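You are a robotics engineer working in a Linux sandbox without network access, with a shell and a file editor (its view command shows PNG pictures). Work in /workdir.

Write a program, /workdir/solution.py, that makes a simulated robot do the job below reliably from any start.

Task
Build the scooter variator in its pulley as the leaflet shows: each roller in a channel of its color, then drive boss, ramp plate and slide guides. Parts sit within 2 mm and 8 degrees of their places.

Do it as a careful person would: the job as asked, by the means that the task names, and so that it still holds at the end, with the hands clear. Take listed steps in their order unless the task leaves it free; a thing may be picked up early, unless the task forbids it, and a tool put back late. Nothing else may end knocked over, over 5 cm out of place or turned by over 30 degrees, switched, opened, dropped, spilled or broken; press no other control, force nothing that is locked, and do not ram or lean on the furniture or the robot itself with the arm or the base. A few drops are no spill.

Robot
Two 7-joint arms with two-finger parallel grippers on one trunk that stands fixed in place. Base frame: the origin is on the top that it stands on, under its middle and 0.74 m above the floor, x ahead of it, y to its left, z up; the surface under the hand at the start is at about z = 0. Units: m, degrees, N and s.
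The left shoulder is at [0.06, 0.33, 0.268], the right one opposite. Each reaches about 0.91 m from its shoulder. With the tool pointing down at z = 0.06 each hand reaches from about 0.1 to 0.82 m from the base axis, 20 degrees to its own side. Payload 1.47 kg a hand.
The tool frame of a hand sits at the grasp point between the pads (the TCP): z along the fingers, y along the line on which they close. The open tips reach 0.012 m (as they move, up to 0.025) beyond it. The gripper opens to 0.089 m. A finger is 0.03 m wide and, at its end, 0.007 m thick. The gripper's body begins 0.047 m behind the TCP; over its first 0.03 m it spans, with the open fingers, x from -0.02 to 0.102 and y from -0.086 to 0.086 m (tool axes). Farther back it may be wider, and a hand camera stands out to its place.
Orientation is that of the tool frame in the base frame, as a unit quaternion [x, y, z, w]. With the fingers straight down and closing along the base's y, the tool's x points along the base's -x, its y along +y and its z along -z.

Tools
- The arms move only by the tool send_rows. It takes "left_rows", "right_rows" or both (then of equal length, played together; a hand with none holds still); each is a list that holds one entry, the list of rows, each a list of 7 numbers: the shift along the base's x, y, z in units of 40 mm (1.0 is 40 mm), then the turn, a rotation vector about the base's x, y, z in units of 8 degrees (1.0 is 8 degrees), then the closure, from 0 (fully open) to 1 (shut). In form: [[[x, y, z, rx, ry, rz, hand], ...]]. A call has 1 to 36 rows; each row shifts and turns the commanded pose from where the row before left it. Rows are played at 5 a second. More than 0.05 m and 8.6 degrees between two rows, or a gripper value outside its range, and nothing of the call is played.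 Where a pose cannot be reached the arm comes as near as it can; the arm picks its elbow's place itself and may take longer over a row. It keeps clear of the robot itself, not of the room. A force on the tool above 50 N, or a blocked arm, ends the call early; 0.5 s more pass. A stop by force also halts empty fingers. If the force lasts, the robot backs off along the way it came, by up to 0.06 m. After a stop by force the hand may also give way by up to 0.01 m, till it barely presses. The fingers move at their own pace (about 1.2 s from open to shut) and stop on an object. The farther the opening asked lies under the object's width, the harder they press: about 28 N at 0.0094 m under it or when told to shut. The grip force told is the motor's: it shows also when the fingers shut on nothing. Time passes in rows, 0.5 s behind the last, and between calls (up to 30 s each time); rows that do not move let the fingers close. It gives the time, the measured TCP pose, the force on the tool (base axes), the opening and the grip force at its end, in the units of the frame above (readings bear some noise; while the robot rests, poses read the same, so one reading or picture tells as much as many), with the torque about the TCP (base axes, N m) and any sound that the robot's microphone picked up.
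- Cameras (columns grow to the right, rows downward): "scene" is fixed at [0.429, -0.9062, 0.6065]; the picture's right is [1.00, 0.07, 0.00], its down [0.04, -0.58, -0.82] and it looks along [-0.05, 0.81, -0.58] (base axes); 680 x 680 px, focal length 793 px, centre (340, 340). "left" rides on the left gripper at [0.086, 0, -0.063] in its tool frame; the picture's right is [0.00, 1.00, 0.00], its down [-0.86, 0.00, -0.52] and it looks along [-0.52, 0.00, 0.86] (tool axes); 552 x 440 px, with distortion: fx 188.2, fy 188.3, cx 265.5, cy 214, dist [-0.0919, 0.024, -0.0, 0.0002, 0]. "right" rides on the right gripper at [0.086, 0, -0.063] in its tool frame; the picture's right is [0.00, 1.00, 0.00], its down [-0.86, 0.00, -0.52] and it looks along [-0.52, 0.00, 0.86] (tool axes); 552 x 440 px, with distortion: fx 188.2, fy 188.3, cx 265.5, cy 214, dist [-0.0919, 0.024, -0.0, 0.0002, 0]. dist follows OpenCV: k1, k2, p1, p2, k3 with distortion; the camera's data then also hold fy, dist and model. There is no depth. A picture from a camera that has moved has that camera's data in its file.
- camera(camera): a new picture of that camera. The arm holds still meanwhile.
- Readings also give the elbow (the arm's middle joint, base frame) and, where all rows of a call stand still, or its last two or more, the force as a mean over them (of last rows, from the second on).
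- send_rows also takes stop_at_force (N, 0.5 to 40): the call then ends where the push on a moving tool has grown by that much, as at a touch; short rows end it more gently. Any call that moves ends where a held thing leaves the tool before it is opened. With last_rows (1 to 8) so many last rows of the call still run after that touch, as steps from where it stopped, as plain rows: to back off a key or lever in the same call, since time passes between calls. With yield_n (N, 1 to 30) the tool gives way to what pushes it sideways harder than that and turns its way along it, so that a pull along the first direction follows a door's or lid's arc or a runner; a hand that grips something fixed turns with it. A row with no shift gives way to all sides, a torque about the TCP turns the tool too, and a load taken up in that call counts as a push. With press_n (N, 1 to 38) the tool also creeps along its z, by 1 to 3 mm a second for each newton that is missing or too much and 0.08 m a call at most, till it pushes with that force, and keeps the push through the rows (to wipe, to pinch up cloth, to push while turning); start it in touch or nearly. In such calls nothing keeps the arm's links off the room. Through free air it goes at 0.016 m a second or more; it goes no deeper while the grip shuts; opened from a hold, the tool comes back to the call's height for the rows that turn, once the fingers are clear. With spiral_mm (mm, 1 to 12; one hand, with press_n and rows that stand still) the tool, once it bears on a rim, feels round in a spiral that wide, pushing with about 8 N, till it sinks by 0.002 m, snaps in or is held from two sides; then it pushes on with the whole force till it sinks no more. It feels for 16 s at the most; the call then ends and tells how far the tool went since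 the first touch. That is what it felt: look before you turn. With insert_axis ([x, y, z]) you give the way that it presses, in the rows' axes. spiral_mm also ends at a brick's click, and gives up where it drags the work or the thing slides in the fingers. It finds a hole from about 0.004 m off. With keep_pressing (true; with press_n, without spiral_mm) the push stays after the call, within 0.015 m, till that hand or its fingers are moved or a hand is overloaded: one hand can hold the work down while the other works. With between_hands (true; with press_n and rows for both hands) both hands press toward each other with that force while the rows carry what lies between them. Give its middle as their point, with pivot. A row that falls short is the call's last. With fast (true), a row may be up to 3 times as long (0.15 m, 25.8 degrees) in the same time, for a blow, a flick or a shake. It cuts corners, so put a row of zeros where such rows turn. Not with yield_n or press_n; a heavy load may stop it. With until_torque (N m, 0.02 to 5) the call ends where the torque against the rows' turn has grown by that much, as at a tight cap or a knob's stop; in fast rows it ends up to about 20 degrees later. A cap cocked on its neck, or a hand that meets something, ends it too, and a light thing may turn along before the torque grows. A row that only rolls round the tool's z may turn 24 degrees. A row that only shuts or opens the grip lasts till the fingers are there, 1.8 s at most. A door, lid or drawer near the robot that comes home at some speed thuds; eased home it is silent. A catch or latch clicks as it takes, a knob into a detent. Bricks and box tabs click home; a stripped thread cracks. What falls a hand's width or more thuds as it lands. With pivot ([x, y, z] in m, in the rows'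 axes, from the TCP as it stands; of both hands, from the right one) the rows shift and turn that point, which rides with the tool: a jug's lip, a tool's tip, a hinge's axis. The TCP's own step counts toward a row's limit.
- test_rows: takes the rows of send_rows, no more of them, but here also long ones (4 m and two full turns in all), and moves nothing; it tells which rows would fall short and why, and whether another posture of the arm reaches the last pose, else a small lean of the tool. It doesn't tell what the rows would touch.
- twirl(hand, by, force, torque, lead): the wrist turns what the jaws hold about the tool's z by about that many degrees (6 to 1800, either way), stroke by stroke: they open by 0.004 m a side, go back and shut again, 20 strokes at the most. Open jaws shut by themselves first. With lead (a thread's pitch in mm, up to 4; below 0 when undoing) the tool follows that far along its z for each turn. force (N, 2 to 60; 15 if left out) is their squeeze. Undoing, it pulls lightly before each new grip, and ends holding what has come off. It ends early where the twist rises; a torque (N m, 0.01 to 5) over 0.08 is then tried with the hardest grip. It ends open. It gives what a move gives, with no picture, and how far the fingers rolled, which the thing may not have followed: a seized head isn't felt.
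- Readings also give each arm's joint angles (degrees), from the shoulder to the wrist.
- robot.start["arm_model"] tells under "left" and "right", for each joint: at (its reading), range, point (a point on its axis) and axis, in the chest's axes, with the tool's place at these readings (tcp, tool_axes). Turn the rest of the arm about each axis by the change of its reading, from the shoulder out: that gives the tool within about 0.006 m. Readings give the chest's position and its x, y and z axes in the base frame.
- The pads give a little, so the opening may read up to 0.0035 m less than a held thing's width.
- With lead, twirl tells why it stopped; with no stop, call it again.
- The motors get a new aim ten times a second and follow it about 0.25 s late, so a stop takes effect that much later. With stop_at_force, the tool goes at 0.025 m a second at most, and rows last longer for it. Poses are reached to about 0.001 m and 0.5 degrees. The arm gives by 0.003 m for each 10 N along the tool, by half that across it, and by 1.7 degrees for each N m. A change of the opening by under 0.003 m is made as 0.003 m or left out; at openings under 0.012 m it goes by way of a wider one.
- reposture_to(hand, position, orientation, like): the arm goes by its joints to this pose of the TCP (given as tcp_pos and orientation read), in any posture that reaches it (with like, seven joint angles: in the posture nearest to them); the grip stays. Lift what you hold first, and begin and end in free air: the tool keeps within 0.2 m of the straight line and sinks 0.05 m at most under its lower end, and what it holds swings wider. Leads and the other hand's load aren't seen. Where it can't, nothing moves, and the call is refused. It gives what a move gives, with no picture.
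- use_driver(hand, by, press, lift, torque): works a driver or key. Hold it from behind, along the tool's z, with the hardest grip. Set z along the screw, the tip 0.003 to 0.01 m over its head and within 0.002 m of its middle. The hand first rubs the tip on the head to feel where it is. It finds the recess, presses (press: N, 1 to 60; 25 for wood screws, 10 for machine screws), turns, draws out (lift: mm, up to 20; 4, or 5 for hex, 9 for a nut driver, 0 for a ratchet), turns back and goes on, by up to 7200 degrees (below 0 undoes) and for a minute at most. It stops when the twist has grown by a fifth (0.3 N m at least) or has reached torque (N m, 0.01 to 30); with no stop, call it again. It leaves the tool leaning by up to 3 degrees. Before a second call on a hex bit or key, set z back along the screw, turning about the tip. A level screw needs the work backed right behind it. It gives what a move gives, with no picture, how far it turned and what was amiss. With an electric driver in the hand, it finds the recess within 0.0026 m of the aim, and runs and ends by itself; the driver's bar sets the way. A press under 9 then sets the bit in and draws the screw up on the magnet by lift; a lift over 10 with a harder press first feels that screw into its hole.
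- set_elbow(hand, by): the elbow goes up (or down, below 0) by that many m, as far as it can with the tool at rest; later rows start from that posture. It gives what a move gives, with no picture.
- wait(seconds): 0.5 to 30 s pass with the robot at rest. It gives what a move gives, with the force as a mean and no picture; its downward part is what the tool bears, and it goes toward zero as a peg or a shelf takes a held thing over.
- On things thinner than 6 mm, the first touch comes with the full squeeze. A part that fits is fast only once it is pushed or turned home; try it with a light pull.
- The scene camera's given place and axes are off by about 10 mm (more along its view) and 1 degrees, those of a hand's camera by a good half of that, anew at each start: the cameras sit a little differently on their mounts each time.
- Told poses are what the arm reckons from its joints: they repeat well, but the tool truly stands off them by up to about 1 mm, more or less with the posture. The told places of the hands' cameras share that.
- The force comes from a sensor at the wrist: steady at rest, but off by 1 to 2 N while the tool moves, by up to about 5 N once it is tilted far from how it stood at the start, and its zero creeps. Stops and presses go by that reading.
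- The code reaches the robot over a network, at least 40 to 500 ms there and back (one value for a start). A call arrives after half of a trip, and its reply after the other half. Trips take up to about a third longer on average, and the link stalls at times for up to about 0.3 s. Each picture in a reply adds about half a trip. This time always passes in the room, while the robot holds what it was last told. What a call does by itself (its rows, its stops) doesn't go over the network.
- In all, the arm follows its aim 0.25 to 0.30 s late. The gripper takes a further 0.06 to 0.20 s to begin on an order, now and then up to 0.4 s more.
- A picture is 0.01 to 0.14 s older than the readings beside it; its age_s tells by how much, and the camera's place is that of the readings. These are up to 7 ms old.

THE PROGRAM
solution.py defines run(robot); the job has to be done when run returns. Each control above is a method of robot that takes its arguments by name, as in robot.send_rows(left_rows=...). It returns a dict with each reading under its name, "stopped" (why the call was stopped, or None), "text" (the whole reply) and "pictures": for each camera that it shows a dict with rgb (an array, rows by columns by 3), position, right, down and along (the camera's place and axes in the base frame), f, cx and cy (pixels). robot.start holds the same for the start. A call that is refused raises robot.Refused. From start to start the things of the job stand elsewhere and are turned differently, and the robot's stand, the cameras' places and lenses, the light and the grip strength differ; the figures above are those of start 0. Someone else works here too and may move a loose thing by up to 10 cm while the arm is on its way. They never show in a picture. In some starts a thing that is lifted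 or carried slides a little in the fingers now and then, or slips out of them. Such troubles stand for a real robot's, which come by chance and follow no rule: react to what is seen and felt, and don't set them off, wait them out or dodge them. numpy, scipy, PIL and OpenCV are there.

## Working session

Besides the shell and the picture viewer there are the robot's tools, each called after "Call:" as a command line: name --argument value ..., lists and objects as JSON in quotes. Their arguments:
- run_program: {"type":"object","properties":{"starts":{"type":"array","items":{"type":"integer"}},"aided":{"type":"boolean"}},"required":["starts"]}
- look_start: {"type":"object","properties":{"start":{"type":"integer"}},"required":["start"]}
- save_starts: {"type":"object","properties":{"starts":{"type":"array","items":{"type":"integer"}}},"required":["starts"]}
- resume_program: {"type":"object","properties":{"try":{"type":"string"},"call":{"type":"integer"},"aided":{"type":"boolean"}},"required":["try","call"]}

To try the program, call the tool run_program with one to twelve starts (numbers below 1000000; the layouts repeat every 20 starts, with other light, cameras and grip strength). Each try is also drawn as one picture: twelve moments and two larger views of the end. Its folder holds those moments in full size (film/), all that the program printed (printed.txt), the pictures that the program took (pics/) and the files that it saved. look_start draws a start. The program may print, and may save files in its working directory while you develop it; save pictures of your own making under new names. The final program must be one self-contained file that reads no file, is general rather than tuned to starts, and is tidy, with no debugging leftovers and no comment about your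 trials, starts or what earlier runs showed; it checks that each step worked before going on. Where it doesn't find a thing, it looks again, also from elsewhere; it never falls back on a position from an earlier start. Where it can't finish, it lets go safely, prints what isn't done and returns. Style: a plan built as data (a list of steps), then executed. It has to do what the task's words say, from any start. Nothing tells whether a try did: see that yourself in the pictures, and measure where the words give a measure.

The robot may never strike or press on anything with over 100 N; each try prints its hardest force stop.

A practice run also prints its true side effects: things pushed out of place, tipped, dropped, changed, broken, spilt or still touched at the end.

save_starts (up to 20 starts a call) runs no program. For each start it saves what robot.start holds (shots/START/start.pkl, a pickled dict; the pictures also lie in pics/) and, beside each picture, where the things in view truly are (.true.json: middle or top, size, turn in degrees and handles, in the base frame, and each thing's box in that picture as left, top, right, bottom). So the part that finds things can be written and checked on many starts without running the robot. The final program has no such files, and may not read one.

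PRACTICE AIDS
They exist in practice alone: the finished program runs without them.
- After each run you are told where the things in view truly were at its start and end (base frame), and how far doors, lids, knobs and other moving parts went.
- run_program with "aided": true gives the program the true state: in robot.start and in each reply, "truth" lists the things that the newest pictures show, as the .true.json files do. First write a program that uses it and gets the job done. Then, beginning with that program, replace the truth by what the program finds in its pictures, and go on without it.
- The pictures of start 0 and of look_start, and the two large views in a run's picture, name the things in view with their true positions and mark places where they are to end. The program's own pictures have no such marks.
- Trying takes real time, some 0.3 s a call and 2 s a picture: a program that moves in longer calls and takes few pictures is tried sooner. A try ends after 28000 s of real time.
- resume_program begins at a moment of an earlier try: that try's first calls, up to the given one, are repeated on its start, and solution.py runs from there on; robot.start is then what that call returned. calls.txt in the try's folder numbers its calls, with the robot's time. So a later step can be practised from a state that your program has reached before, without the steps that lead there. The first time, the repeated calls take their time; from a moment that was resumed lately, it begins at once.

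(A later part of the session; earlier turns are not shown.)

View /tmp/a.png

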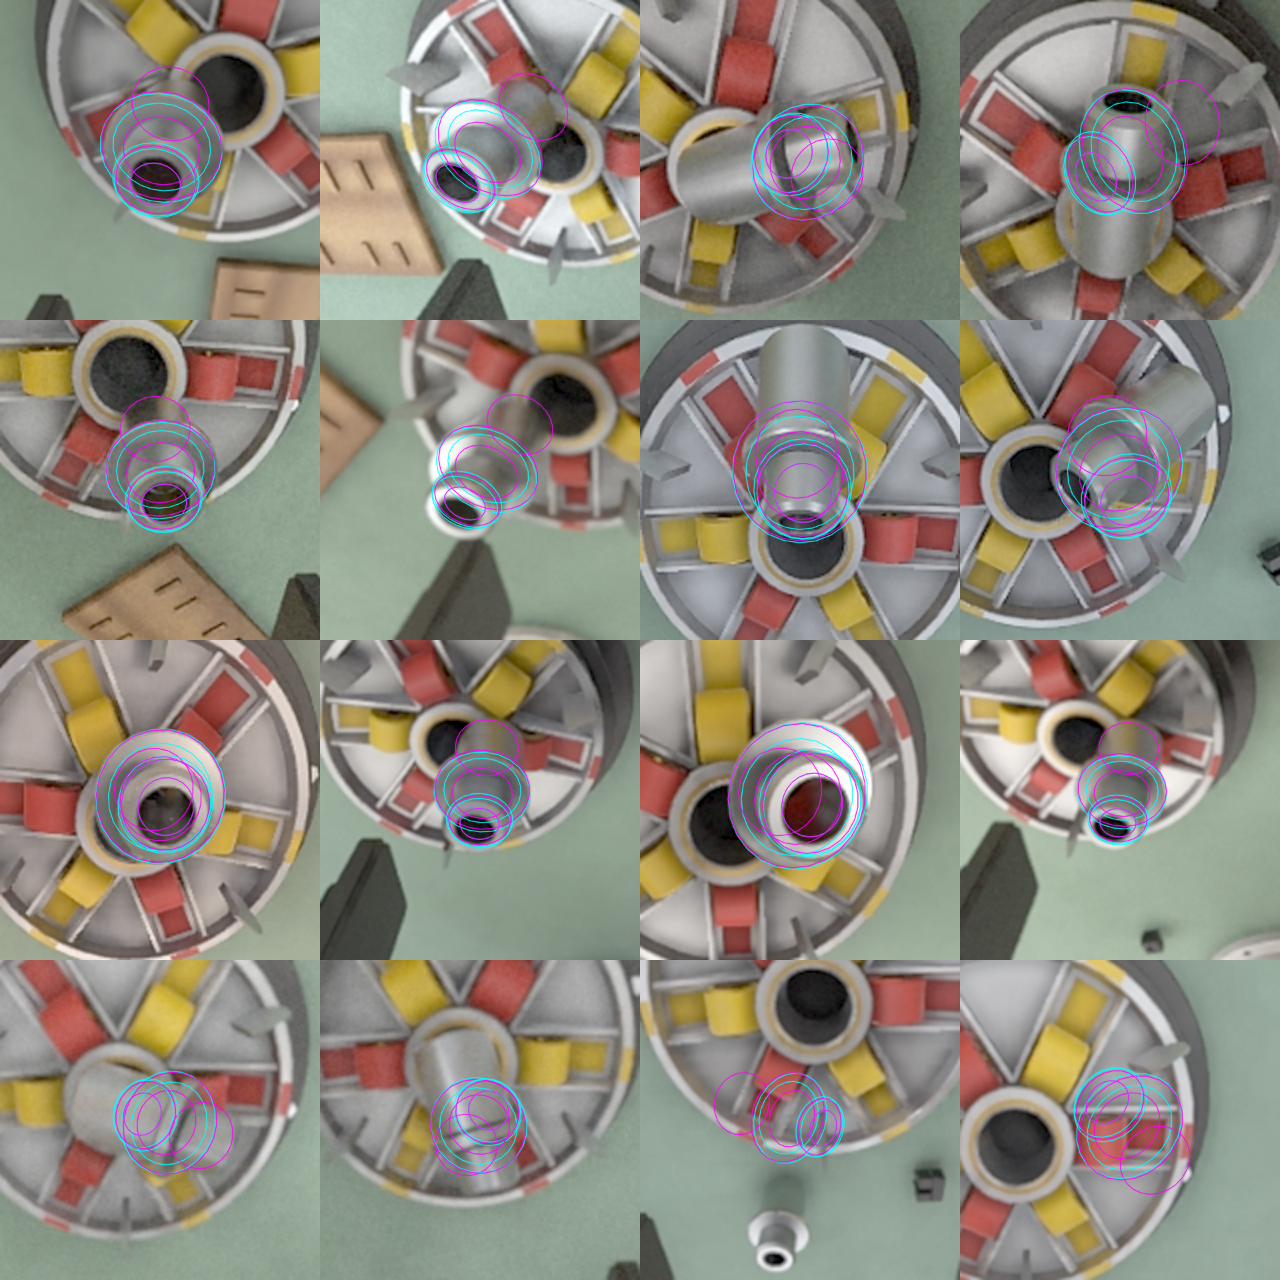

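```bash
cd /workdir; ls; ls src dev; wc -l src/*; cat src/60_shop.py
```

```text
dev
pics
runs
shots
solution.py
src
start0
dev:
build.sh
c1.py
c2.py
c3.py
c4.py
c5.py
cal0.pkl
debug.py
e1.py
e2.py
e3.py
e4.py
e5.py
elb.py
ev.py
evb.py
evblob.py
evi.py
explib.py
geo.py
kin.py
ld.py
plan.py
reid.py
res.sh
sh.py
showf.py
stray_fit.py
stub.py
sub.py
vw.py
x0.npy
x_drop.py
x_drop2.py

src:
10_base.py
20_view.py
22_shapes.py
24_pulley.py
30_room.py
32_parts.py
40_hand.py
45_grips.py
50_checks.py
60_shop.py
   87 src/10_base.py
  142 src/20_view.py
  176 src/22_shapes.py
  181 src/24_pulley.py
   87 src/30_room.py
  185 src/32_parts.py
  216 src/40_hand.py
  137 src/45_grips.py
   79 src/50_checks.py
  660 src/60_shop.py
 1950 total
# ---------------------------------------------------------------- the work

@dataclass(frozen=True)
class Step:
    kind: Kind
    angle: float = 0.0      # where its seat lies round the pulley

    def __str__(self):
        return self.kind.name + (f" at {self.angle:.0f} degrees" if self.kind not in (BOSS, PLATE) else "")


PLAN = [*(Step(RED, angle) for angle in CHANNELS["red"]),
        *(Step(YELLOW, angle) for angle in CHANNELS["yellow"]),
        Step(BOSS),
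        Step(PLATE),
        *(Step(GUIDE, angle) for angle in FINS)]
TRIES_PER_STEP = 12

CELL = 0.01
CELLS = lattice(np.arange(0, 0.85, CELL), span(0.85, CELL), [0]).reshape(85, -1, 3)
ALL_ROUND = np.arange(0, 360, 20)


class Workshop:
    def __init__(self, robot):
        self.robot = robot
        self.hands = [Hand(robot, side) for side in HANDS]
        self.hand = self.room = self.pulley = None      # the working hand, the Room, the pulley's spot
        self.parts, self.done = [], set()
        self.touched = False        # the work may have changed since it was last checked
        self.misses = Counter()     # how often a hand has found no way to a step's seat
        self.bare = np.zeros(CELLS.shape[:2], bool)

    def sector(self, step):
        """The frame on the pulley's axis whose x points to the step's seat."""
        return pulley_frame(self.pulley) @ frame(turn("z", step.angle))

    def seats(self, step):
        seat = SEATS[step.kind.shape]
        return [self.sector(step) @ frame(axes, seat.origin) for axes in seat.turns]

    def mark(self, step, done):
        self.done = self.done | {step} if done else self.done - {step}

    # ------------------------------------------------------------ getting about

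    def posts(self, but=None):
        """What stands on the mat, but for one part; for a part astray, the pulley in detail."""
        posts = [part.post for part in self.parts if part is not but and part.doubt < DOUBTFUL and not part.astray]
        if but is None or not but.astray:
            return posts + [(*self.pulley[:2], *size) for size in STAND]
        relief = [(0, 0, 0.06, 0.0405), (0, 0, 0.02, HUB_Z), *((0.0585, a, 0.002, RIM_Z) for a in range(0, 360, 5)),
                  *((r, a, 0.0015, FIN_Z) for r, a in lattice([0.0475, 0.052, 0.056], FINS))]
        for step in self.done:
            relief += {"roller": [(0.03, step.angle, 0.009, 0.046)], "boss": [(0, 0, 0.016, 0.05), (0, 0, 0.01, 0.066)],
                       "plate": [(0, 0, 0.053, PLATE_TOP), (0, 0, 0.016, 0.064)],
                       "guide": [(GUIDE_RADIUS, step.angle, 0.0105, GUIDE_TOP)]}[step.kind.shape]
        return posts + [(*carry(pulley_frame(self.pulley), polar(r, a))[:2], *size) for r, a, *size in relief]

    def gaps(self, poses, balls, posts=(), leaflet_margin=LEAFLET_MARGIN):
        return (self.room.gap(ball_centres(poses, balls), posts, leaflet_margin) - balls[:, 3]).min(-1)

    def slack(self, hand, poses):
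        """How far the arm is from its own limits, from the wall and from the other arm."""
        flange = poses[..., :3] - FLANGE * tool_axes(poses)[..., 2]
        return np.minimum.reduce([hand.slack(poses), (self.room.wall_gap(hand.elbow(poses)) - 0.08) / 0.04,
                                  (norm((flange - self.other(hand).shoulder)[..., :2]) - 0.175) / 0.06])

    def ease(self, hand, poses):
        """How well the poses suit the arm: below 0 not at all, 1 at best."""
        return np.minimum(self.slack(hand, poses), self.gaps(poses, HAND_BALLS) / 0.015)

    def roominess(self, hand, places):
        """The ease with which the upright hand works at these places, from any side."""
        yaws = bearing(places - hand.shoulder)[:, None] + 180 + span(110, 55)
        poses = np.concatenate([places[:, None].repeat(yaws.shape[1], 1), np.stack([yaws, 0 * yaws], -1)], -1)
        return self.ease(hand, poses).min(-1)

    def ways(self, hand, goal, gate):
        """The ways to a pose that keep clear of the room and of the arm's limits."""
        balls = hand.balls()
        for way in hand.ways(hand.pose, goal, gate):
            poses = np.vstack([way[0], in_steps(way, 0.02, 10)])
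            if all(spare.min() >= min(0.0, spare[0]) for spare in (self.gaps(poses, balls), self.slack(hand, poses))):
                yield way

    def travel(self, hand, options, gate=None):
        """Goes to the first pose of the first option whose poses are all in reach; returns its index."""
        refused = []
        fresh = (index for index, poses in enumerate(options) if not any(alike(poses[0], pose) for pose in refused))
        ways = ((index, way) for index in itertools.islice(fresh, 60)
                for way in itertools.islice(self.ways(hand, options[index][0], gate), 3 if gate else 1))
        for index, way in itertools.islice(ways, 15):
            if hand.reaches([*way[1:], *options[index][1:]]):
                if not hand.follow(way):
                    raise Failed(f"the {hand.side} hand was stopped on its way")
                return index
            refused.append(way[-1])
        raise NoWay(f"the {hand.side} hand finds no way")

    def visit(self, hand, poses, merit=0.0):
        """Goes to the one of these poses that is best to reach."""
        ease = self.ease(hand, poses)
        merit = merit + ease - abs(hand.roll(poses) - hand.roll(hand.pose)) / 300
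        self.travel(hand, [[poses[i]] for i in np.argsort(-merit) if ease[i] > 0])

    def park(self, hand):
        """Swings the arm up and outward, as far as the room lets it."""
        out, radius, roll = lattice(np.arange(-45, 121, 15), [0.25, 0.4], [-45, 45]).T
        headings = np.sign(hand.shoulder[1]) * out
        places = hand.shoulder * [1, 1, 0] + polar(radius, headings, 0.62 - 0.65 * radius)
        self.visit(hand, np.column_stack([places, headings + 180 + roll, 0 * roll]), out / 30 + 5 * radius)

    def other(self, hand):
        return next(other for other in self.hands if other is not hand)

    def take_over(self, hand):
        """Makes this the working hand, with the other out of its way."""
        try:
            if hand is not self.hand:
                self.park(self.other(hand))
                self.hand = hand
            if not hand.calibrated:
                self.calibrate(hand)
        except Failed:
            hand.setbacks += 1
            raise

    # ------------------------------------------------------------ looking

    def apart(self, view, kind):
        """The view without the pulley and its stand, if a part of this kind would blend with them."""
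        outline = np.vstack([ring(radius + MM, top, 36) for radius, top in [*STAND, (STAND[0][0], 0.0)]])
        return view.without(outline + [*self.pulley[:2], 0]) if kind in (BOSS, GUIDE) else view

    def note(self, view):
        """Remembers the bare mat and the loose parts that the view shows."""
        mat, steep = view.shows("mat", CELLS), norm((CELLS - view.position)[..., :2]) < 1.3 * view.position[2]
        self.bare = np.where(steep & np.isfinite(mat), mat > 0.5, self.bare)
        self.parts = [part for part in self.parts if not gone(view, part)]
        for part in (part for kind in KINDS for part in blobs(self.apart(view, kind), kind)):
            if norm(part.position[:2] - self.pulley[:2]) < 0.082 or not self.room.holds(view, part.position):
                continue
            known = [other for other in self.parts if other.kind is part.kind
                     and norm((other.position - part.position)[:2]) < part.kind.radius + 0.012]
            if not known:
                self.parts.append(part)
            elif part.doubt < known[0].doubt + 0.05 and known[0].where is None:
                known[0].position, known[0].doubt = part.position, part.doubt

    def look_round(self):
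        """Finds the leaflet and the pulley, while the wrists unwind for one view after another."""
        views = [hand.view_in(self.robot.start) for hand in self.hands]
        swings = [-np.copysign(45, hand.winding()) for hand in self.hands]
        for _ in range(4):
            for hand, swing in zip(self.hands, swings):
                hand.move(hand.pose + [0, 0, 0, swing, 0])
                views.append(hand.look())
            leaflet, leaflet_fit = find_leaflet(views)
            pulley, pulley_fit = spot_pulley(views, lattice(np.arange(0.1, 0.7, 0.006), span(0.6, 0.006), [0]))
            print("  first look", leaflet.round(3), round(leaflet_fit, 2), pulley.round(3), round(pulley_fit, 2))  # dbg
            if leaflet_fit > 1.8 and pulley_fit > 2.6:
                break
        if min(leaflet_fit, pulley_fit) < 1.2:
            raise Failed("the leaflet and the pulley are not seen")
        self.room, self.pulley = Room(leaflet), np.r_[pulley, 0.0]
        for view in views:
            self.room.note_mat(view)
        for view in views:
            self.note(view)

    def calibrate(self, hand):
        """Looks at the pulley from several sides, to learn how the camera sits on the hand."""
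        views, spots = [], []
        centre, yaws, rim_only = self.pulley, np.arange(0, 120, 3), Step(PLATE) in self.done
        for k, roll in enumerate(np.linspace(100, -100, 5) * (1 if hand.roll(hand.pose) > 0 else -1)):
            radius, aside, twist = lattice([0.04, 0.02], np.arange(-180, 180, 30), [-30, 0, 30]).T
            places = polar(radius, 144 * k + aside, (0.115, 0.145)[k % 2]) + [*centre[:2], 0]
            poses = np.column_stack([places, bearing(places - hand.shoulder) + 180 + roll + twist, 0 * twist])
            try:
                self.visit(hand, poses, 30 * radius - abs(aside) / 200 - abs(twist) / 100)
            except NoWay:
                continue
            view = hand.look()
            spot, fit = match_marks(view, centre, 0.03, yaws, rim_only, span(0.016, 0.008))
            if fit > 0.3:
                views.append(view)
                spots.append(spot)
                centre, yaws = spots[0], spots[0][2] + span(9, 3)
        if len(views) < 3:
            raise Failed("the pulley's marks are not seen")
        spot, mount, agreeing = fit_pulley(views, spots, hand.mount, rim_only)
        print("  calibrated", hand.side, spot.round(4), mount.round(4), agreeing, len(views))  # dbg
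        if self.other(hand).calibrated:
            spot[2] = self.pulley[2] + wrap(spot[2] - self.pulley[2], 120)
        self.pulley, hand.mount = spot, mount
        if agreeing < (25 if rim_only else 60):
            raise Failed("the pulley's marks are not seen clearly")
        hand.calibrated = True
        for view in views:
            self.note(view)

    def see_pulley(self, view, rim_only):
        """Follows the pulley, which has some play in its stand; returns whether its marks are seen."""
        for reach, swing in ((0.002, 6), (0.008, 60)):
            guesses = [self.pulley, match_marks(view, self.pulley, reach, self.pulley[2] + span(swing, 3), rim_only)[0]]
            spot, _, agreeing = max((fit_pulley([view], [guess], rim_only=rim_only) for guess in guesses), key=lambda fit: fit[2])
            print("    pulley", ((spot - self.pulley) * [1000, 1000, 1, 1000]).round(2), agreeing)  # dbg
            if agreeing >= 16:
                self.pulley = spot
                return True
        return False

    def look_at(self, hand, point, aheads=(0.08, 0.055, 0.03), yaws=ALL_ROUND, height=0.1):
        """A view of the point, with the TCP that far ahead of it. At 0.086 the camera is right above."""
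        yaw, ahead, z = lattice(yaws, aheads, [height, height + 0.06]).T
        poses = np.column_stack([polar(ahead, yaw, z) + [*point[:2], 0], yaw, 0 * yaw])
        self.visit(hand, poses, 30 * ahead - 15 * z)
        return hand.look()

    def promising(self, kind):
        return [part for part in self.parts if part.kind is kind and part.doubt < DOUBTFUL and len(part.refused) < 4]

    def search(self, kind):
        """Takes pictures from high up, from one place after another, till such a part shows."""
        known = len(self.promising(kind))
        for hand, aside, yaw in itertools.product((self.hand, self.other(self.hand)), (0, 0.25), (0, 120, 240)):
            places = self.pulley[:2] + lattice(span(0.3, 0.1), span(0.3, 0.1))
            poses = np.column_stack([places, np.tile([0.28, yaw + 60 * (aside > 0), 0], (len(places), 1))])
            try:
                self.take_over(hand)
                self.visit(hand, poses, -8 * norm(places - self.pulley[:2] - polar(aside, yaw + 60)[:2]))
            except Failed:
                continue
            view = hand.look()
            self.room.note_mat(view)
            self.note(view)
            if len(self.promising(kind)) > known:
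                return

    def examine(self, hand, part):
        """Looks at a part from close by, from above and from the side; returns the view from above."""
        kind, views, points = part.kind, [], []
        for aheads in ((0.08, 0.055, 0.03), (0.0, -0.02, -0.05)):
            view = self.look_at(hand, part.position, aheads, height=0.09 + kind.radius)
            views.append(view if part.astray else self.apart(view, kind))
            patches = lumps(views[-1], kind, self.pulley) if part.astray else blobs(views[-1], kind)
            near = [seen.position for seen in patches if norm(seen.position - part.position) < 0.024 + kind.radius]
            part.position = min(near, key=lambda position: norm(position - part.position), default=part.position)
            if not near and not points:
                part.where, part.doubt = None, part.doubt + 2 * DOUBTFUL
                self.note(views[0])
                raise Failed(f"the {kind.name} is not where it was seen")
            points.append(part.position)
        centre, miss = crossing(views, points)
        fit = identify(views, kind, centre if miss < 0.004 else points[0])
        print("    examined", (centre * 1000).round(1), round(miss * 1000, 1), (fit.where[:3, 3] * 1000).round(1), bearing(fit.where[:3, 0]).round(1), "up", fit.where[2, :3].round(2), round(fit.misfit, 3))  # dbg
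        if fit.misfit > (0.6 if part.astray else 0.45):
            part.where, part.doubt = None, part.doubt + 2 * DOUBTFUL
            raise Failed(f"what seemed a {kind.name} does not look like one")
        part.where, part.doubt = fit.where, 0.0
< truncated lines 328-454 >
...f.apart(hand.look(), kind)
            where = refit([from_above, view], kind, where).where
            print("    again", ((where - part.where)[:3, 3] * 1000).round(1), round(float(misfit_of([view], kind, where)), 3), "grasp", grasp.pose[3:].round(), round(grasp.pinch.width, 4), round(grasp.opening, 4))  # dbg
            if misfit_of([view], kind, where) > 0.45 or norm((where - part.where)[:2, 3]) > 0.003:
                part.where = None
                part.refused.pop()
                raise Failed(f"the {kind.name} has moved")
            where[2, 3] = part.where[2, 3]
            where = rested(kind, where)
        pose = pose_of(where @ np.linalg.inv(part.where) @ tool_frame(grasp.pose))
        hand.move(raised(pose, hand.pose[2] - pose[2] - 0.005), step=0.015, rest=2)
        by_feel = part.astray or (kind is PLATE and not direct)
        if by_feel:
            hand.feel_to(raised(pose, -0.0015), 3)
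        elif hand.feel_to(raised(pose, 0.004), 5) or hand.move(pose, step=0.002, rest=2):
            raise Failed(f"the fingers met something beside the {kind.name}")
        hand.set_opening(0.0)
        print("    gripped", hand.opening, ((hand.pose - pose)[:3] * 1000).round(1), hand.force)  # dbg
        if not grasp.took(hand.opening, direct):
            hand.set_opening(grasp.opening)
            raise Failed(f"the fingers missed the {kind.name}")
        self.parts.remove(part)
        hand.load = load_of(kind, hand.tool, where)
        if hand.feel_to(raised(hand.pose, 0.015), 15) if by_feel else hand.move(hand.aloft(hand.pose)):
            self.let_go(hand, 0.006)
            raise Failed(f"the {kind.name} is caught")

    def shove(self, hand, part):
        """Pushes a roller that is wedged beside the hub out along the walls, where the fingers can get round it."""
        offset = part.position - [*self.pulley[:2], 0]
        heading = self.pulley[2] + 60 * round((bearing(offset) - self.pulley[2]) / 60)
        start, end = (polar(radius, heading, HUB_Z + finger_reach(0.0)) + [*self.pulley[:2], 0] for radius in (0.009, 0.027))
        poses = sorted((np.r_[start, heading + side, 0] for side in (-90, 90)), key=lambda pose: -self.ease(hand, pose))
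        pose = poses[self.travel(hand, [[raised(pose, 0.03), pose] for pose in poses])]
        hand.set_opening(0.0)
        hand.feel_to(pose, 3)
        hand.feel_to(np.r_[end[:2], hand.pose[2] + 0.0005, pose[3:]], 8)
        print("    shoved", ((hand.pose[:3] - end) * 1000).round(1), hand.force)  # dbg

    def set_down(self, hand, step):
        """Puts the load on a free place of the mat, as upright as the hand can turn it."""
        load = hand.load
        free = CELL * cv2.distanceTransform(self.bare.astype(np.uint8), cv2.DIST_L2, 5)[::3, ::3]
        places = CELLS[::3, ::3][free > load.kind.radius + 0.03]
        places = places[self.room.gap(places + 0.005 * UP, self.posts()) > 0.004]
        seat = self.seats(step)[0][None, :3, 3] + 0.03 * UP
        taker = max(self.hands, key=lambda taker: self.roominess(taker, seat)[0] - self.misses[step, taker] + 0.5 * (taker is hand))
        roominess = 2 * self.roominess(taker, places + 0.025 * UP) + self.roominess(hand, places + 0.025 * UP)
        crowding = (0.16 - norm(places[:, :2] - self.pulley[:2])).clip(0)
        cost = 3 * norm(places[:, :2] - hand.pose[:2]) - roominess + 10 * crowding
        index, yaw, lean = lattice(np.argsort(cost)[:25], np.arange(0, 360, 30), np.arange(-42, 55, 6)).T
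        poses = np.column_stack([places[index.astype(int)], yaw, lean])
        axes, balls = tool_axes(poses), hand_balls(hand.opening + 0.012)
        part_low = (load.points @ axes[:, 2].T).min(0)
        hand_low = (balls[:, :3] @ axes[:, 2].T - balls[:, 3:]).min(0)
        poses[:, :3] -= axes @ load.points.mean(0) * [1, 1, 0] + np.minimum(part_low, hand_low)[:, None] * UP
        ease = np.minimum(self.ease(hand, poses), self.gaps(raised(poses, 0.016), balls, self.posts()) / 0.015)
        crosswise = abs(np.sin(np.radians(bearing(axes @ load.where[:3, 0]) - bearing(poses[:, :3] - taker.shoulder))))
        merit = ease + crosswise - cost[index.astype(int)] - tilt_of(load.kind, axes[:, 2] @ load.where[:3, 2]) / 10 \
            - 200 * (part_low - hand_low).clip(0) - abs(lean) / 100 - abs(hand.roll(poses) - hand.roll(hand.pose)) / 400
        poses = [poses[i] for i in np.argsort(-merit) if ease[i] > 0]
        pose = poses[self.travel(hand, [[hand.aloft(pose), pose] for pose in poses[:60]])]
        hand.move(raised(pose, 0.022))
        hand.feel_to(raised(pose, -0.008), 4)
        print("    set down", pose.round(3), ((hand.pose - pose)[:3] * 1000).round(1))  # dbg
        self.parts.append(Part(load.kind, carry(hand.tool, load.points).mean(0), 0.0))
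        self.let_go(hand, 0.012)

    def let_go(self, hand, spare):
        hand.load = None
        hand.set_opening(hand.opening + spare)
        hand.move(hand.aloft(hand.pose), step=0.012)
        hand.set_opening(FULL_OPENING)

    # ------------------------------------------------------------ seating

    def lower(self, hand, step, turned, height, aside=0.0):
        """Feels the load down from that height above its seat; returns whether it got there."""
        seat, pose = SEATS[step.kind.shape], self.endings(hand, step, hand.load, hand.pose)[0][turned]
        pose[:3] += aside * tool_axes(pose)[:, 1]
        if hand.pose[2] > pose[2] + height:
            hand.home_in(raised(pose, height))
        else:
            hand.move(raised(pose, height), step=0.01, rest=2)
        for _ in range(3):
            if not hand.feel_to(pose, seat.force) or hand.pose[2] - pose[2] < seat.leeway:
                break
            print("    stopped", round((hand.pose[2] - pose[2]) * 1000, 1), hand.force)  # dbg
        print("    down", ((hand.pose - pose) * [1000, 1000, 1000, 1, 1]).round(1), hand.force)  # dbg
        return hand.pose[2] - pose[2] < seat.leeway

    def seat_straight(self, hand, step, turned):
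        """Lowers a roller or the boss; where it meets an edge, again a little to either side."""
        for aside in (0, MM, -MM):
            self.see_pulley(hand.look(), False)
            if self.lower(hand, step, turned, SEATS[step.kind.shape].entry, aside):
                return True
        return False

    def seat_plate(self, hand, step, turned):
        """Lowers the plate, and does so again till its notches are seen to be round the fins."""
        down = False
        for leeway in (0, 0.7, 0.7, 1.4, 1.4):
            view, held = hand.look(), hand.tool @ hand.load.where
            self.see_pulley(view, True)
            plate, agreeing = fit_plate(view, held)
            plate = held if agreeing < 20 else frame(plate[:3, :3], held[:3, 3]) if down else plate
            twist = wrap(bearing(plate[:3, 0]) - self.pulley[2] - FINS[0], 120)
            print("    plate", agreeing, round(twist, 2), ((plate - held)[:3, 3] * 1000).round(1), (plate[2, 3] * 1000).round(1))  # dbg
            if down and abs(twist) < leeway:
                return True
            hand.load.where = np.linalg.inv(hand.tool) @ plate
            down = self.lower(hand, step, turned, 0.005 if down else SEATS["plate"].entry)
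        return False

    def seat_guide(self, hand, step, _):
        """Slips the guide over its fin, shifts it to the plate's notch, and slides it home."""
        view = hand.look()
        self.see_pulley(view, True)
        plate, agreeing = fit_plate(view, self.seats(Step(PLATE))[0])
        aside = np.clip(notch_offsets(self.pulley, plate)[step.angle][1], -MM, MM) * (agreeing >= 15)
        print("    notch", agreeing, round(aside * 1000, 2))  # dbg
        seat, place = SEATS["guide"], self.seats(step)[0]

        def at(outward, sideways, height):
            return hand.load.pose_for(place @ frame(origin=(outward, sideways, height)))

        def offset():
            return carry(np.linalg.inv(place) @ hand.tool, hand.load.where[:3, 3])

        hand.home_in(at(-1.5 * MM, 0, seat.entry))
        for inward, sideways in ((0.4 * MM, aside), (MM, 1.5 * aside), (0.4 * MM, aside - MM), (0.4 * MM, aside + MM)):
            blocked = hand.feel_to(at(-1.5 * MM, sideways / 2, 8 * MM), seat.force) and offset()[2] > 10 * MM
            print("      on fin", blocked, (offset() * 1000).round(1), (hand.force @ place[:3, :3]).round(1))  # dbg
            if not blocked:
                hand.feel_to(at(3 * MM, sideways, 7.5 * MM), 2.5)
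                outward = offset()[0] - inward
                print("      against", (offset() * 1000).round(1), (hand.force @ place[:3, :3]).round(1))  # dbg
                blocked = hand.feel_to(at(outward, sideways, 3.5 * MM), seat.force)
                print("      foot in", blocked, (offset() * 1000).round(1), (hand.force @ place[:3, :3]).round(1))  # dbg
                if not blocked:
                    hand.feel_to(at(outward - 0.5 * MM, 0, 0), seat.force)
                    print("      home", (offset() * 1000).round(1), (hand.force @ place[:3, :3]).round(1))  # dbg
                    if offset()[2] < seat.leeway:
                        return True
            print("      slide True, again")  # dbg
            hand.move(raised(hand.pose, seat.entry - offset()[2]), at(-1.5 * MM, 0, seat.entry), step=0.004, rest=2)
        return False

    def seat(self, hand, step):
        poses, merit = self.endings(hand, step, hand.load, hand.pose)
        order = [i for i in np.argsort(-merit) if np.isfinite(merit[i])]
        gate = None if step.kind in (BOSS, PLATE) else (self.pulley[:2], 0.11)
        try:
            turned = order[self.travel(hand, [[hand.aloft(poses[i]), poses[i]] for i in order], gate)]
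        except NoWay:
            self.misses[step, hand] += 1
            raise
        method = {PLATE: self.seat_plate, GUIDE: self.seat_guide}.get(step.kind, self.seat_straight)
        if not method(hand, step, turned):
            raise Failed(f"the {step.kind.name} does not go in")
        self.done.add(step)
        self.let_go(hand, 0.0032 if step.kind.shape == "roller" else 0.008)

    # ------------------------------------------------------------ the steps

    def clear_away(self, step, part):
        """Takes a part that lies astray on the pulley back to the mat, or moves it to where that can be done."""
        self.touched = True
        hand = max(self.hands, key=lambda hand: self.roominess(hand, part.position[None] + 0.03 * UP)[0]
                   + (hand is self.hand) - 0.6 * part.refused.count((hand.side, False)) - hand.setbacks)
        part.refused.append((hand.side, False))
        self.take_over(hand)
        if part.where is None:
            self.examine(hand, part)
        radius = norm(part.position[:2] - self.pulley[:2])
        wedged = radius < 0.034 and 20 < tilt_of(part.kind, part.where[2, 2]) < 70
        if part.kind.shape == "roller" and (wedged or (radius < 0.038 and len(part.refused) % 3 == 0)):
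            return self.shove(hand, part)
        self.pick(hand, step, part, False, None)
        self.set_down(hand, step)

    def attempt(self, step):
        """One try at a step: a part is taken, and either seated or set down for a better grasp."""
        if not any(hand.calibrated for hand in self.hands):
            self.take_over(min(self.hands, key=lambda hand: hand.setbacks + norm(hand.shoulder[:2] - self.pulley[:2])))
        strays = [part for part in self.parts if part.astray and part.kind is step.kind]
        if strays:
            return self.clear_away(step, min(strays, key=lambda part: len(part.refused)))
        choice = self.choose(step, self.promising(step.kind))
        if not choice:
            self.search(step.kind)
            choice = self.choose(step, [part for part in self.parts if part.kind is step.kind])
        if not choice:
            raise Failed(f"no {step.kind.name} is in reach")
        part, hand, direct = choice
        part.refused.append((hand.side, direct))
        self.take_over(hand)
        from_above = self.examine(hand, part)
        part.refused.pop()
        choice = self.choose(step, [part])
        if not choice:
            part.refused.append((hand.side, direct))
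            raise Failed(f"the {step.kind.name} cannot be grasped")
        if choice[1] is hand:
            part.refused.append((hand.side, choice[2]))
            self.pick(hand, step, part, choice[2], from_above)
            self.touched = choice[2]
            self.seat(hand, step) if choice[2] else self.set_down(hand, step)

    def free_hand(self, step):
        """Empties the working hand, lifts it clear, and looks what has become of its part."""
        hand, place = self.hand, self.hand.pose[:3]
        with suppress(Failed):
            hand.move(hand.aloft(hand.pose), step=0.01)
            if hand.load:
                self.set_down(hand, step)
        self.withdraw()
        hand.set_opening(FULL_OPENING)
        with suppress(NoWay):
            self.note(self.look_at(hand, place, [0.03], height=0.16))

    def settle(self, step):
        """Follows every try, so that the next starts with an empty hand and the work checked."""
        if self.hand and self.hand.closure > 0:
            self.touched = True
            self.free_hand(step)
        for hand in [self.hand, self.hand, self.other(self.hand)] * self.touched:
            with suppress(Failed):
                self.take_over(hand)
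                self.review()
                self.touched = False
                return
        if self.touched:
            raise Failed("the work cannot be checked")

    def withdraw(self):
        """Leaves what the hand still holds right below it, and lifts the hand clear."""
        hand = self.hand
        if hand.load:
            hand.load = None
            hand.feel_to(hand.pose * [1, 1, 0, 1, 1], 4)
            self.let_go(hand, 0.012)
        hand.move(hand.aloft(hand.pose, CLEAR_Z), step=0.01)


def execute(shop, plan):
    """Works through the plan, in its order but for parts that are alike, till all is seen to be done."""
    tries = Counter()
    while waiting := [step for step in plan if step not in shop.done]:
        step = min((step for step in waiting if step.kind is waiting[0].kind), key=lambda step: tries[step] // 3)
        if tries[step] >= TRIES_PER_STEP:
            raise Failed(f"the {step} has failed {tries[step]} times")
        tries[step] += 1
        print(step)  # dbg
        try:
            shop.attempt(step)
        except Failed as trouble:
            print(f"{step}: {trouble}")
        shop.settle(step)


def run(robot):
    shop = Workshop(robot)
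    try:
        shop.look_round()
        execute(shop, PLAN)
    except (Failed, robot.Refused) as trouble:
        print("Giving up:", trouble)
    if shop.hand:
        shop.withdraw()
    missing = [str(step) for step in PLAN if step not in shop.done]
    print("Not done: " + ", ".join(missing) if missing else "The variator is built.")
```

```bash
cd /workdir; cat /tmp/carve.py; echo ------; cat /tmp/t.py; echo -----; cat dev/build.sh; cat dev/x_drop2.py
```

```text
def hidden_colours(view, spot):
    """An image that is 1 where a colour of the pulley or the mat is hidden, and -2 where one shows."""
    roller = corners(SHAPES["roller"][:1]) @ LYING.T * 0.9 + [0.03, 0, 0.036]
    patches = [roller[roller[:, 2] > 0.038], lattice([0.0575, 0.0595], [-0.0055, 0.0055], [RIM_Z]), lattice([0.044, 0.051], [-0.004, 0.004], [0.032])]
    outline = np.vstack([ring(radius + MM, top, 36) for radius, top in [*STAND[:2], (0.061,0.046), (STAND[0][0], 0.0)]])
    due = view.without(outline + [*spot[:2], 0]).clear.astype(np.uint8)
    for patch, axes in itertools.product(patches, turn("z", range(0, 360, 60))):
        cv2.fillConvexPoly(due, cv2.convexHull(np.int32(view.project(carry(pulley_frame(spot), patch @ axes.T)))), 1)
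    shown = np.clip(view.looks["red"] + view.looks["gold"] + view.looks["ground"], 0, 1)
    return np.float32(view.clear * (due * (1 - shown) - LAM * shown))

def boss_astray(views, spot):
    hull = np.vstack([ring(radius * MM, (z - 25) * MM, 12) for radius, z in ((12.5, 0), (14.5, 33), (9.5, 50))])
    images = [cv2.resize(hidden_colours(view, spot), None, fx=0.5, fy=0.5, interpolation=cv2.INTER_AREA) for view in views]
    def shown(poses):
        axes = turn("z", poses[:, 3]) @ turn("x", poses[:, 4])
        points = poses[:, None, :3] + hull @ np.swapaxes(axes, -1, -2)
        return sum(np.array([image[cv2.fillConvexPoly(np.zeros(image.shape, np.uint8), cv2.convexHull(pixels), 1) > 0].sum()
                    for pixels in np.int32(view.project(points) / 2)]) for view, image in zip(views, images))
    xs, ys = (centre + span(0.036, 0.008) for centre in spot[:2])
    poses = np.vstack([lattice(xs, ys, [0.071], [0], [0]), lattice(xs, ys, [0.058], range(0, 360, 30), [60, 85])])
    best = poses[shown(poses).argmax()]
    for step in (0.004, 0.002, 0.002, 0.001):
        near = best + lattice(span(step, step), span(step, step), span(step/2,step/2), *[span(3000*step, 3000*step)] * 2)
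        s=shown(near)
        best = near[s.argmax()]
    return frame(turn("z", best[3]) @ turn("x", best[4]), best[:3]) @ frame(origin=-0.025 * UP), s.max()/len(views)
------
exec(open('/workdir/dev/ld.py').read()); exec(open('/tmp/carve.py').read())
ims=[];ims2=[]
for s in (29,32,21,22,27,28,33,23):
    L=load(f'42.{s}'); i0=[i for i,l in enumerate(L) if l['tag']=='_dropping_seat'][0]
    idx=[i for i in range(i0,len(L)) if L[i]['tag'] in ('calibrate',)][:5]; idx=[i0+2]+([i0+3] if L[i0+3]['tag']=='review' else [])+idx
    if s==23: idx=[i for i,l in enumerate(L) if l['tag']=='review' and l['done']==6][:3]
    views=[]
    for i in idx:
        l=dict(L[i]); l['mount']=[m for m in L if m['side']==l['side']][-1]['mount']; views.append(mk(l))
    t=[t for t in L[i0+2]['truth'] if t['name']=='drive boss'][0]
    for LAM in (2,1):
        t0=time.time(); where,share_=boss_astray(views,L[i0+2]['pulley']); mid=carry(where,[0,0,.025])
        print(s,len(idx),LAM,'tilt',t['tilt'],tilt_of(BOSS,where[2,2]).round(),'err',((mid-t['centre'])*1000).round(1),round(share_,3),round(time.time()-t0,1))
    for v in (views[0],views[-1]): ims.append(cv2.resize(outline(v,BOSS.solids,where,80,3),(320,320)))
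    if s in (29,32): ims2+=[np.dstack([np.uint8((hidden_colours(v,L[i0+2]["pulley"])+1)*127)]*3) for v in (views[0],views[-1])]
mont(ims,4)
mont(ims2,2,'/tmp/b.png')
-----
#!/bin/bash
cd /workdir
if [ "$1" = final ]; then cat src/*.py | grep -v '# dbg$' > solution.py; else cat src/*.py dev/debug.py $1 > solution.py; fi
python3 -c "import ast;ast.parse(open('solution.py').read())" && wc -l solution.py
_seat = Workshop.seat
_DROPPED = set()
def _dropping_seat(s, hand, step):
    rng = np.random.default_rng(int(abs(s.pulley[0]) * 1e7) + PLAN.index(step))
    if step in _DROPPED or rng.random() > _ODDS.get(step.kind.shape, 0):
        _DROPPED.add(step)
        return _seat(s, hand, step)
    _DROPPED.add(step)
    poses, merit = s.endings(hand, step, hand.load, hand.pose)
    order = [i for i in np.argsort(-merit) if np.isfinite(merit[i])]
    if step.kind in (BOSS, PLATE):
        off = polar(rng.uniform(0.0, 0.06), bearing(hand.pose[:2] - s.pulley[:2]))
    else:
        off = s.sector(step)[:3, :3] @ [rng.uniform(0, 0.04), rng.uniform(-0.001, 0.001), 0]
    off = np.r_[off, rng.uniform(-1, 1) * norm(off) * 400, 0]
    s.travel(hand, [[hand.aloft(poses[i] + off)] for i in order])
    print('    TEST DROP?', step, (off[:2] * 1000).round(), (norm(off[:2]) * 1000).round())
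    hand.load = None
    hand.set_opening(hand.opening + 0.01)
    hand.move(raised(hand.pose, 0.05), rest=5)
    hand.look()
    for t in _LOG[-1]['truth']:
        d = carry(np.linalg.inv(pulley_frame(s.pulley)), t['centre'])
        if t['name'] == step.kind.name and norm(d[:2]) < 0.2: print('    LANDED? r %.0f a %.0f z %.0f tilt %s yaw %.0f' % (norm(d[:2]) * 1e3, bearing(d), d[2] * 1e3, t['tilt'], wrap(t['yaw'] - s.pulley[2])))
    raise Dropped('test drop')
Workshop.seat = _dropping_seat
TRIES_PER_STEP = 6
```

```bash
cd /workdir; sed -n 255,390p src/60_shop.py
```

```text
        centre, miss = crossing(views, points)
        fit = identify(views, kind, centre if miss < 0.004 else points[0])
        print("    examined", (centre * 1000).round(1), round(miss * 1000, 1), (fit.where[:3, 3] * 1000).round(1), bearing(fit.where[:3, 0]).round(1), "up", fit.where[2, :3].round(2), round(fit.misfit, 3))  # dbg
        if fit.misfit > (0.6 if part.astray else 0.45):
            part.where, part.doubt = None, part.doubt + 2 * DOUBTFUL
            raise Failed(f"what seemed a {kind.name} does not look like one")
        part.where, part.doubt = fit.where, 0.0
        part.position = carry(fit.where, corners(kind.solids)).mean(0)
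        part.clutter = [] if part.astray else clutter_round(views, kind, fit.where)
        self.note(views[0])
        return views[0]

    def guide_sits(self, hand, step):
        """Whether the guide is in its place and at its height, seen from above and from the side."""
        middle, radial = self.seats(step)[0][:3, 3], self.pulley[2] + step.angle
        views = [self.look_at(hand, middle, height=0.11),
                 self.look_at(hand, middle, [0.016], radial + lattice([-90, 90], span(15, 15)).sum(1), 0.11)]
        above, aside = (guide_misses(view, self.sector(step)) for view in views)
        print("    guide", step.angle, (above * 1000).round(1), (aside * 1000).round(1))  # dbg
        return (abs(above) < 0.0025).all() and ((aside > -0.0013) & (aside < 0.0025)).all()

    def review(self):
        """Checks the work. Whatever seems amiss gets a second look, from another side."""
        expected, yaws = set(self.done), ALL_ROUND
        for _ in range(2):
            view = self.look_at(self.hand, self.pulley, [0.055], yaws, 0.11)
            yaws = self.hand.pose[3] + np.arange(60, 301, 20)
            self.inspect(view)
            if self.done == expected and not any(part.astray for part in self.parts):
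                break

    def inspect(self, view):
        """Learns from a view down on the pulley which steps are done and what lies astray on it."""
        closed = covered(view, self.pulley)
        if not self.see_pulley(view, closed):
            raise Failed("the pulley's marks are not seen")
        self.note(view)
        plates = list(lumps(view, PLATE, self.pulley))
        taken = [step for step in PLAN if step.kind is GUIDE and closed and notch_taken(view, self.sector(step))]
        for step in PLAN:
            if step.kind is GUIDE:
                self.mark(step, step in taken and self.guide_sits(self.hand, step))
            elif step.kind is PLATE:
                self.mark(step, closed and ((taken and step in self.done) or plate_sits(view, self.pulley)))
            elif not plates:
                sector = self.sector(step)
                self.mark(step, boss_sits(view, sector) if step.kind is BOSS else roller_sits(view, sector, step.kind))

        perches = [frame(origin=0.003 * UP) @ self.seats(step)[0] for step in taken if step not in self.done]
        strays = [Part(GUIDE, where[:3, 3], 0.0, where, astray=True) for where in perches]
        if plates and Step(PLATE) not in self.done:
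            strays = plates[:1]
        for kind in (GUIDE,) if Step(PLATE) in self.done else () if plates else (RED, YELLOW):
            seated = [carry(self.sector(step), [SEATED_RADIUS[kind.shape], 0, 0])
                      for step in [*self.done, *taken] if step.kind is kind]
            strays += [part for part in lumps(view, kind, self.pulley)
                       if all(norm((part.position - place)[:2]) > 0.009 for place in seated)]
        for stray, part in itertools.product(strays, self.parts):
            if part.astray and norm(part.position - stray.position) < 0.007:
                stray.refused, stray.tried = part.refused, part.tried
        self.parts = [part for part in self.parts if not part.astray] + strays
        for stray in strays: print("    astray", stray.kind.name, (carry(np.linalg.inv(pulley_frame(self.pulley)), stray.position) * 1000).round(1))  # dbg

    # ------------------------------------------------------------ planning

    def endings(self, hand, step, load, start):
        """For each way of seating the load: the hand's pose and its merit, nan if out of reach."""
        poses = np.array([load.pose_for(seat) for seat in self.seats(step)])
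        poses[:, 2] += FINGER_HALF_WIDTH * np.sin(np.radians(abs(poses[:, 4])))
        ease = self.ease(hand, poses)
        merit = ease - abs(poses[:, 4]) / 15 - abs(hand.roll(poses) - hand.roll(start)) / 600
        return poses, np.where(ease > 0, merit, np.nan)

    def grasps(self, hand, step, part, direct):
        """The hand's grasps of a part with their merits, the best first.

        Direct ones lead straight to the seat; the others set it down better first."""
        kind = part.kind
        usual = frame(ATTITUDES[kind.shape][0][0], part.position * [1, 1, kind.shape == "roller"])
        where = usual if part.where is None else part.where
        if direct and tilt_of(kind, where[2, 2]) > 3:
            return []
        found, posts = [], self.posts(but=part)
        if carry(where, corners(kind.solids))[:, 2].min() > REST_Z / 2 and not part.astray:
            posts.append((*part.position[:2], 0.04, REST_BARS_Z + 0.002))
        margin = min(LEAFLET_MARGIN, self.room.leaflet_gap(part.position) - 0.008)
        for pinch, spare in itertools.product(PINCHES[kind.shape][:1 if direct else None], (0.014, 0.007)):
            if pinch.cost and len(found) > 40:
                break
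            poses, hold = pinch_poses(kind, pinch, where, direct, part.astray)
            ease = self.ease(hand, poses)
            poses, hold, ease = poses[ease > 0], hold[ease > 0], ease[ease > 0]
            balls = np.vstack([hand_balls(pinch.width + spare), hand_balls(pinch.width)])
            gaps = self.gaps(poses, balls, posts, margin)
            poses, hold, ease, gaps = poses[gaps > 0], hold[gaps > 0], ease[gaps > 0], gaps[gaps > 0]
            cramped = np.minimum(self.gaps(poses, balls, part.clutter, margin), gaps).clip(None, 0.002) - 0.002
            merit = ease + hold + 250 * cramped + 30 * spare - abs(poses[:, 4]) / (25 if direct else 80)
            merit -= sum(1.0 * (abs(wrap(poses[:, 3] - yaw)) < 25) for yaw in part.tried)
            if not direct:
                x, _, z = (where[:3, 2] @ tool_axes(poses)).T
                leans = np.radians(np.linspace(LEANS[0], LEANS[-1], 19))[:, None]
                merit -= tilt_of(kind, np.sin(leans) * x - np.cos(leans) * z).min(0) / 15 + 3
            for i in range(len(poses)):
                ending = self.endings(hand, step, load_of(kind, tool_frame(poses[i]), where), poses[i])[1] if direct else [0]
                if np.isfinite(ending).any():
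                    found.append((merit[i] + np.nanmax(ending), Grasp(poses[i], pinch, pinch.width + spare)))
        return sorted(found, key=lambda option: -option[0])

    def choose(self, step, parts):
        """The part to take next, the hand for it, and whether it can go straight to its seat."""
        choices = []
        for direct, part, hand in itertools.product((True, False), parts, self.hands):
            grasps = self.grasps(hand, step, part, direct)
            if grasps:
                merit = grasps[0][0] + 0.7 * (hand is self.hand) - 2 * part.doubt
                setbacks = part.refused.count((hand.side, direct)) + direct * self.misses[step, hand] + hand.setbacks
                choices.append((merit - 2.5 * setbacks, part, hand, direct))
        print("    choices", [(round(float(m), 1), p.position[:2].round(2).tolist(), h.side, d) for m, p, h, d in sorted(choices, key=lambda c: -c[0])[:3]])  # dbg
        return max(choices, key=lambda choice: choice[0])[1:] if choices else None

    # ------------------------------------------------------------ handling

    def pick(self, hand, step, part, direct, from_above):
        kind, where = part.kind, part.where
        grasps = [grasp for _, grasp in self.grasps(hand, step, part, direct)]
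        if grasps:
            hand.set_opening(grasps[0].opening)
        grasp = grasps[self.travel(hand, [[hand.aloft(grasp.pose), grasp.pose] for grasp in grasps])]
        part.tried.append(grasp.pose[3])
        hand.set_opening(grasp.opening)
        if part.astray: print("    stray grasp", (carry(np.linalg.inv(pulley_frame(self.pulley)), grasp.pose[:3]) * 1000).round(1), grasp.pose[3:].round(), round(grasp.pinch.width, 4), round(grasp.opening, 4), len(grasps))  # dbg
        hand.move(hand.aloft(grasp.pose, carry(where, corners(kind.solids))[:, 2].max() + 0.012), step=0.02, rest=2)
        if from_above is not None:
            view = self.apart(hand.look(), kind)
            where = refit([from_above, view], kind, where).where
            print("    again", ((where - part.where)[:3, 3] * 1000).round(1), round(float(misfit_of([view], kind, where)), 3), "grasp", grasp.pose[3:].round(), round(grasp.pinch.width, 4), round(grasp.opening, 4))  # dbg
```

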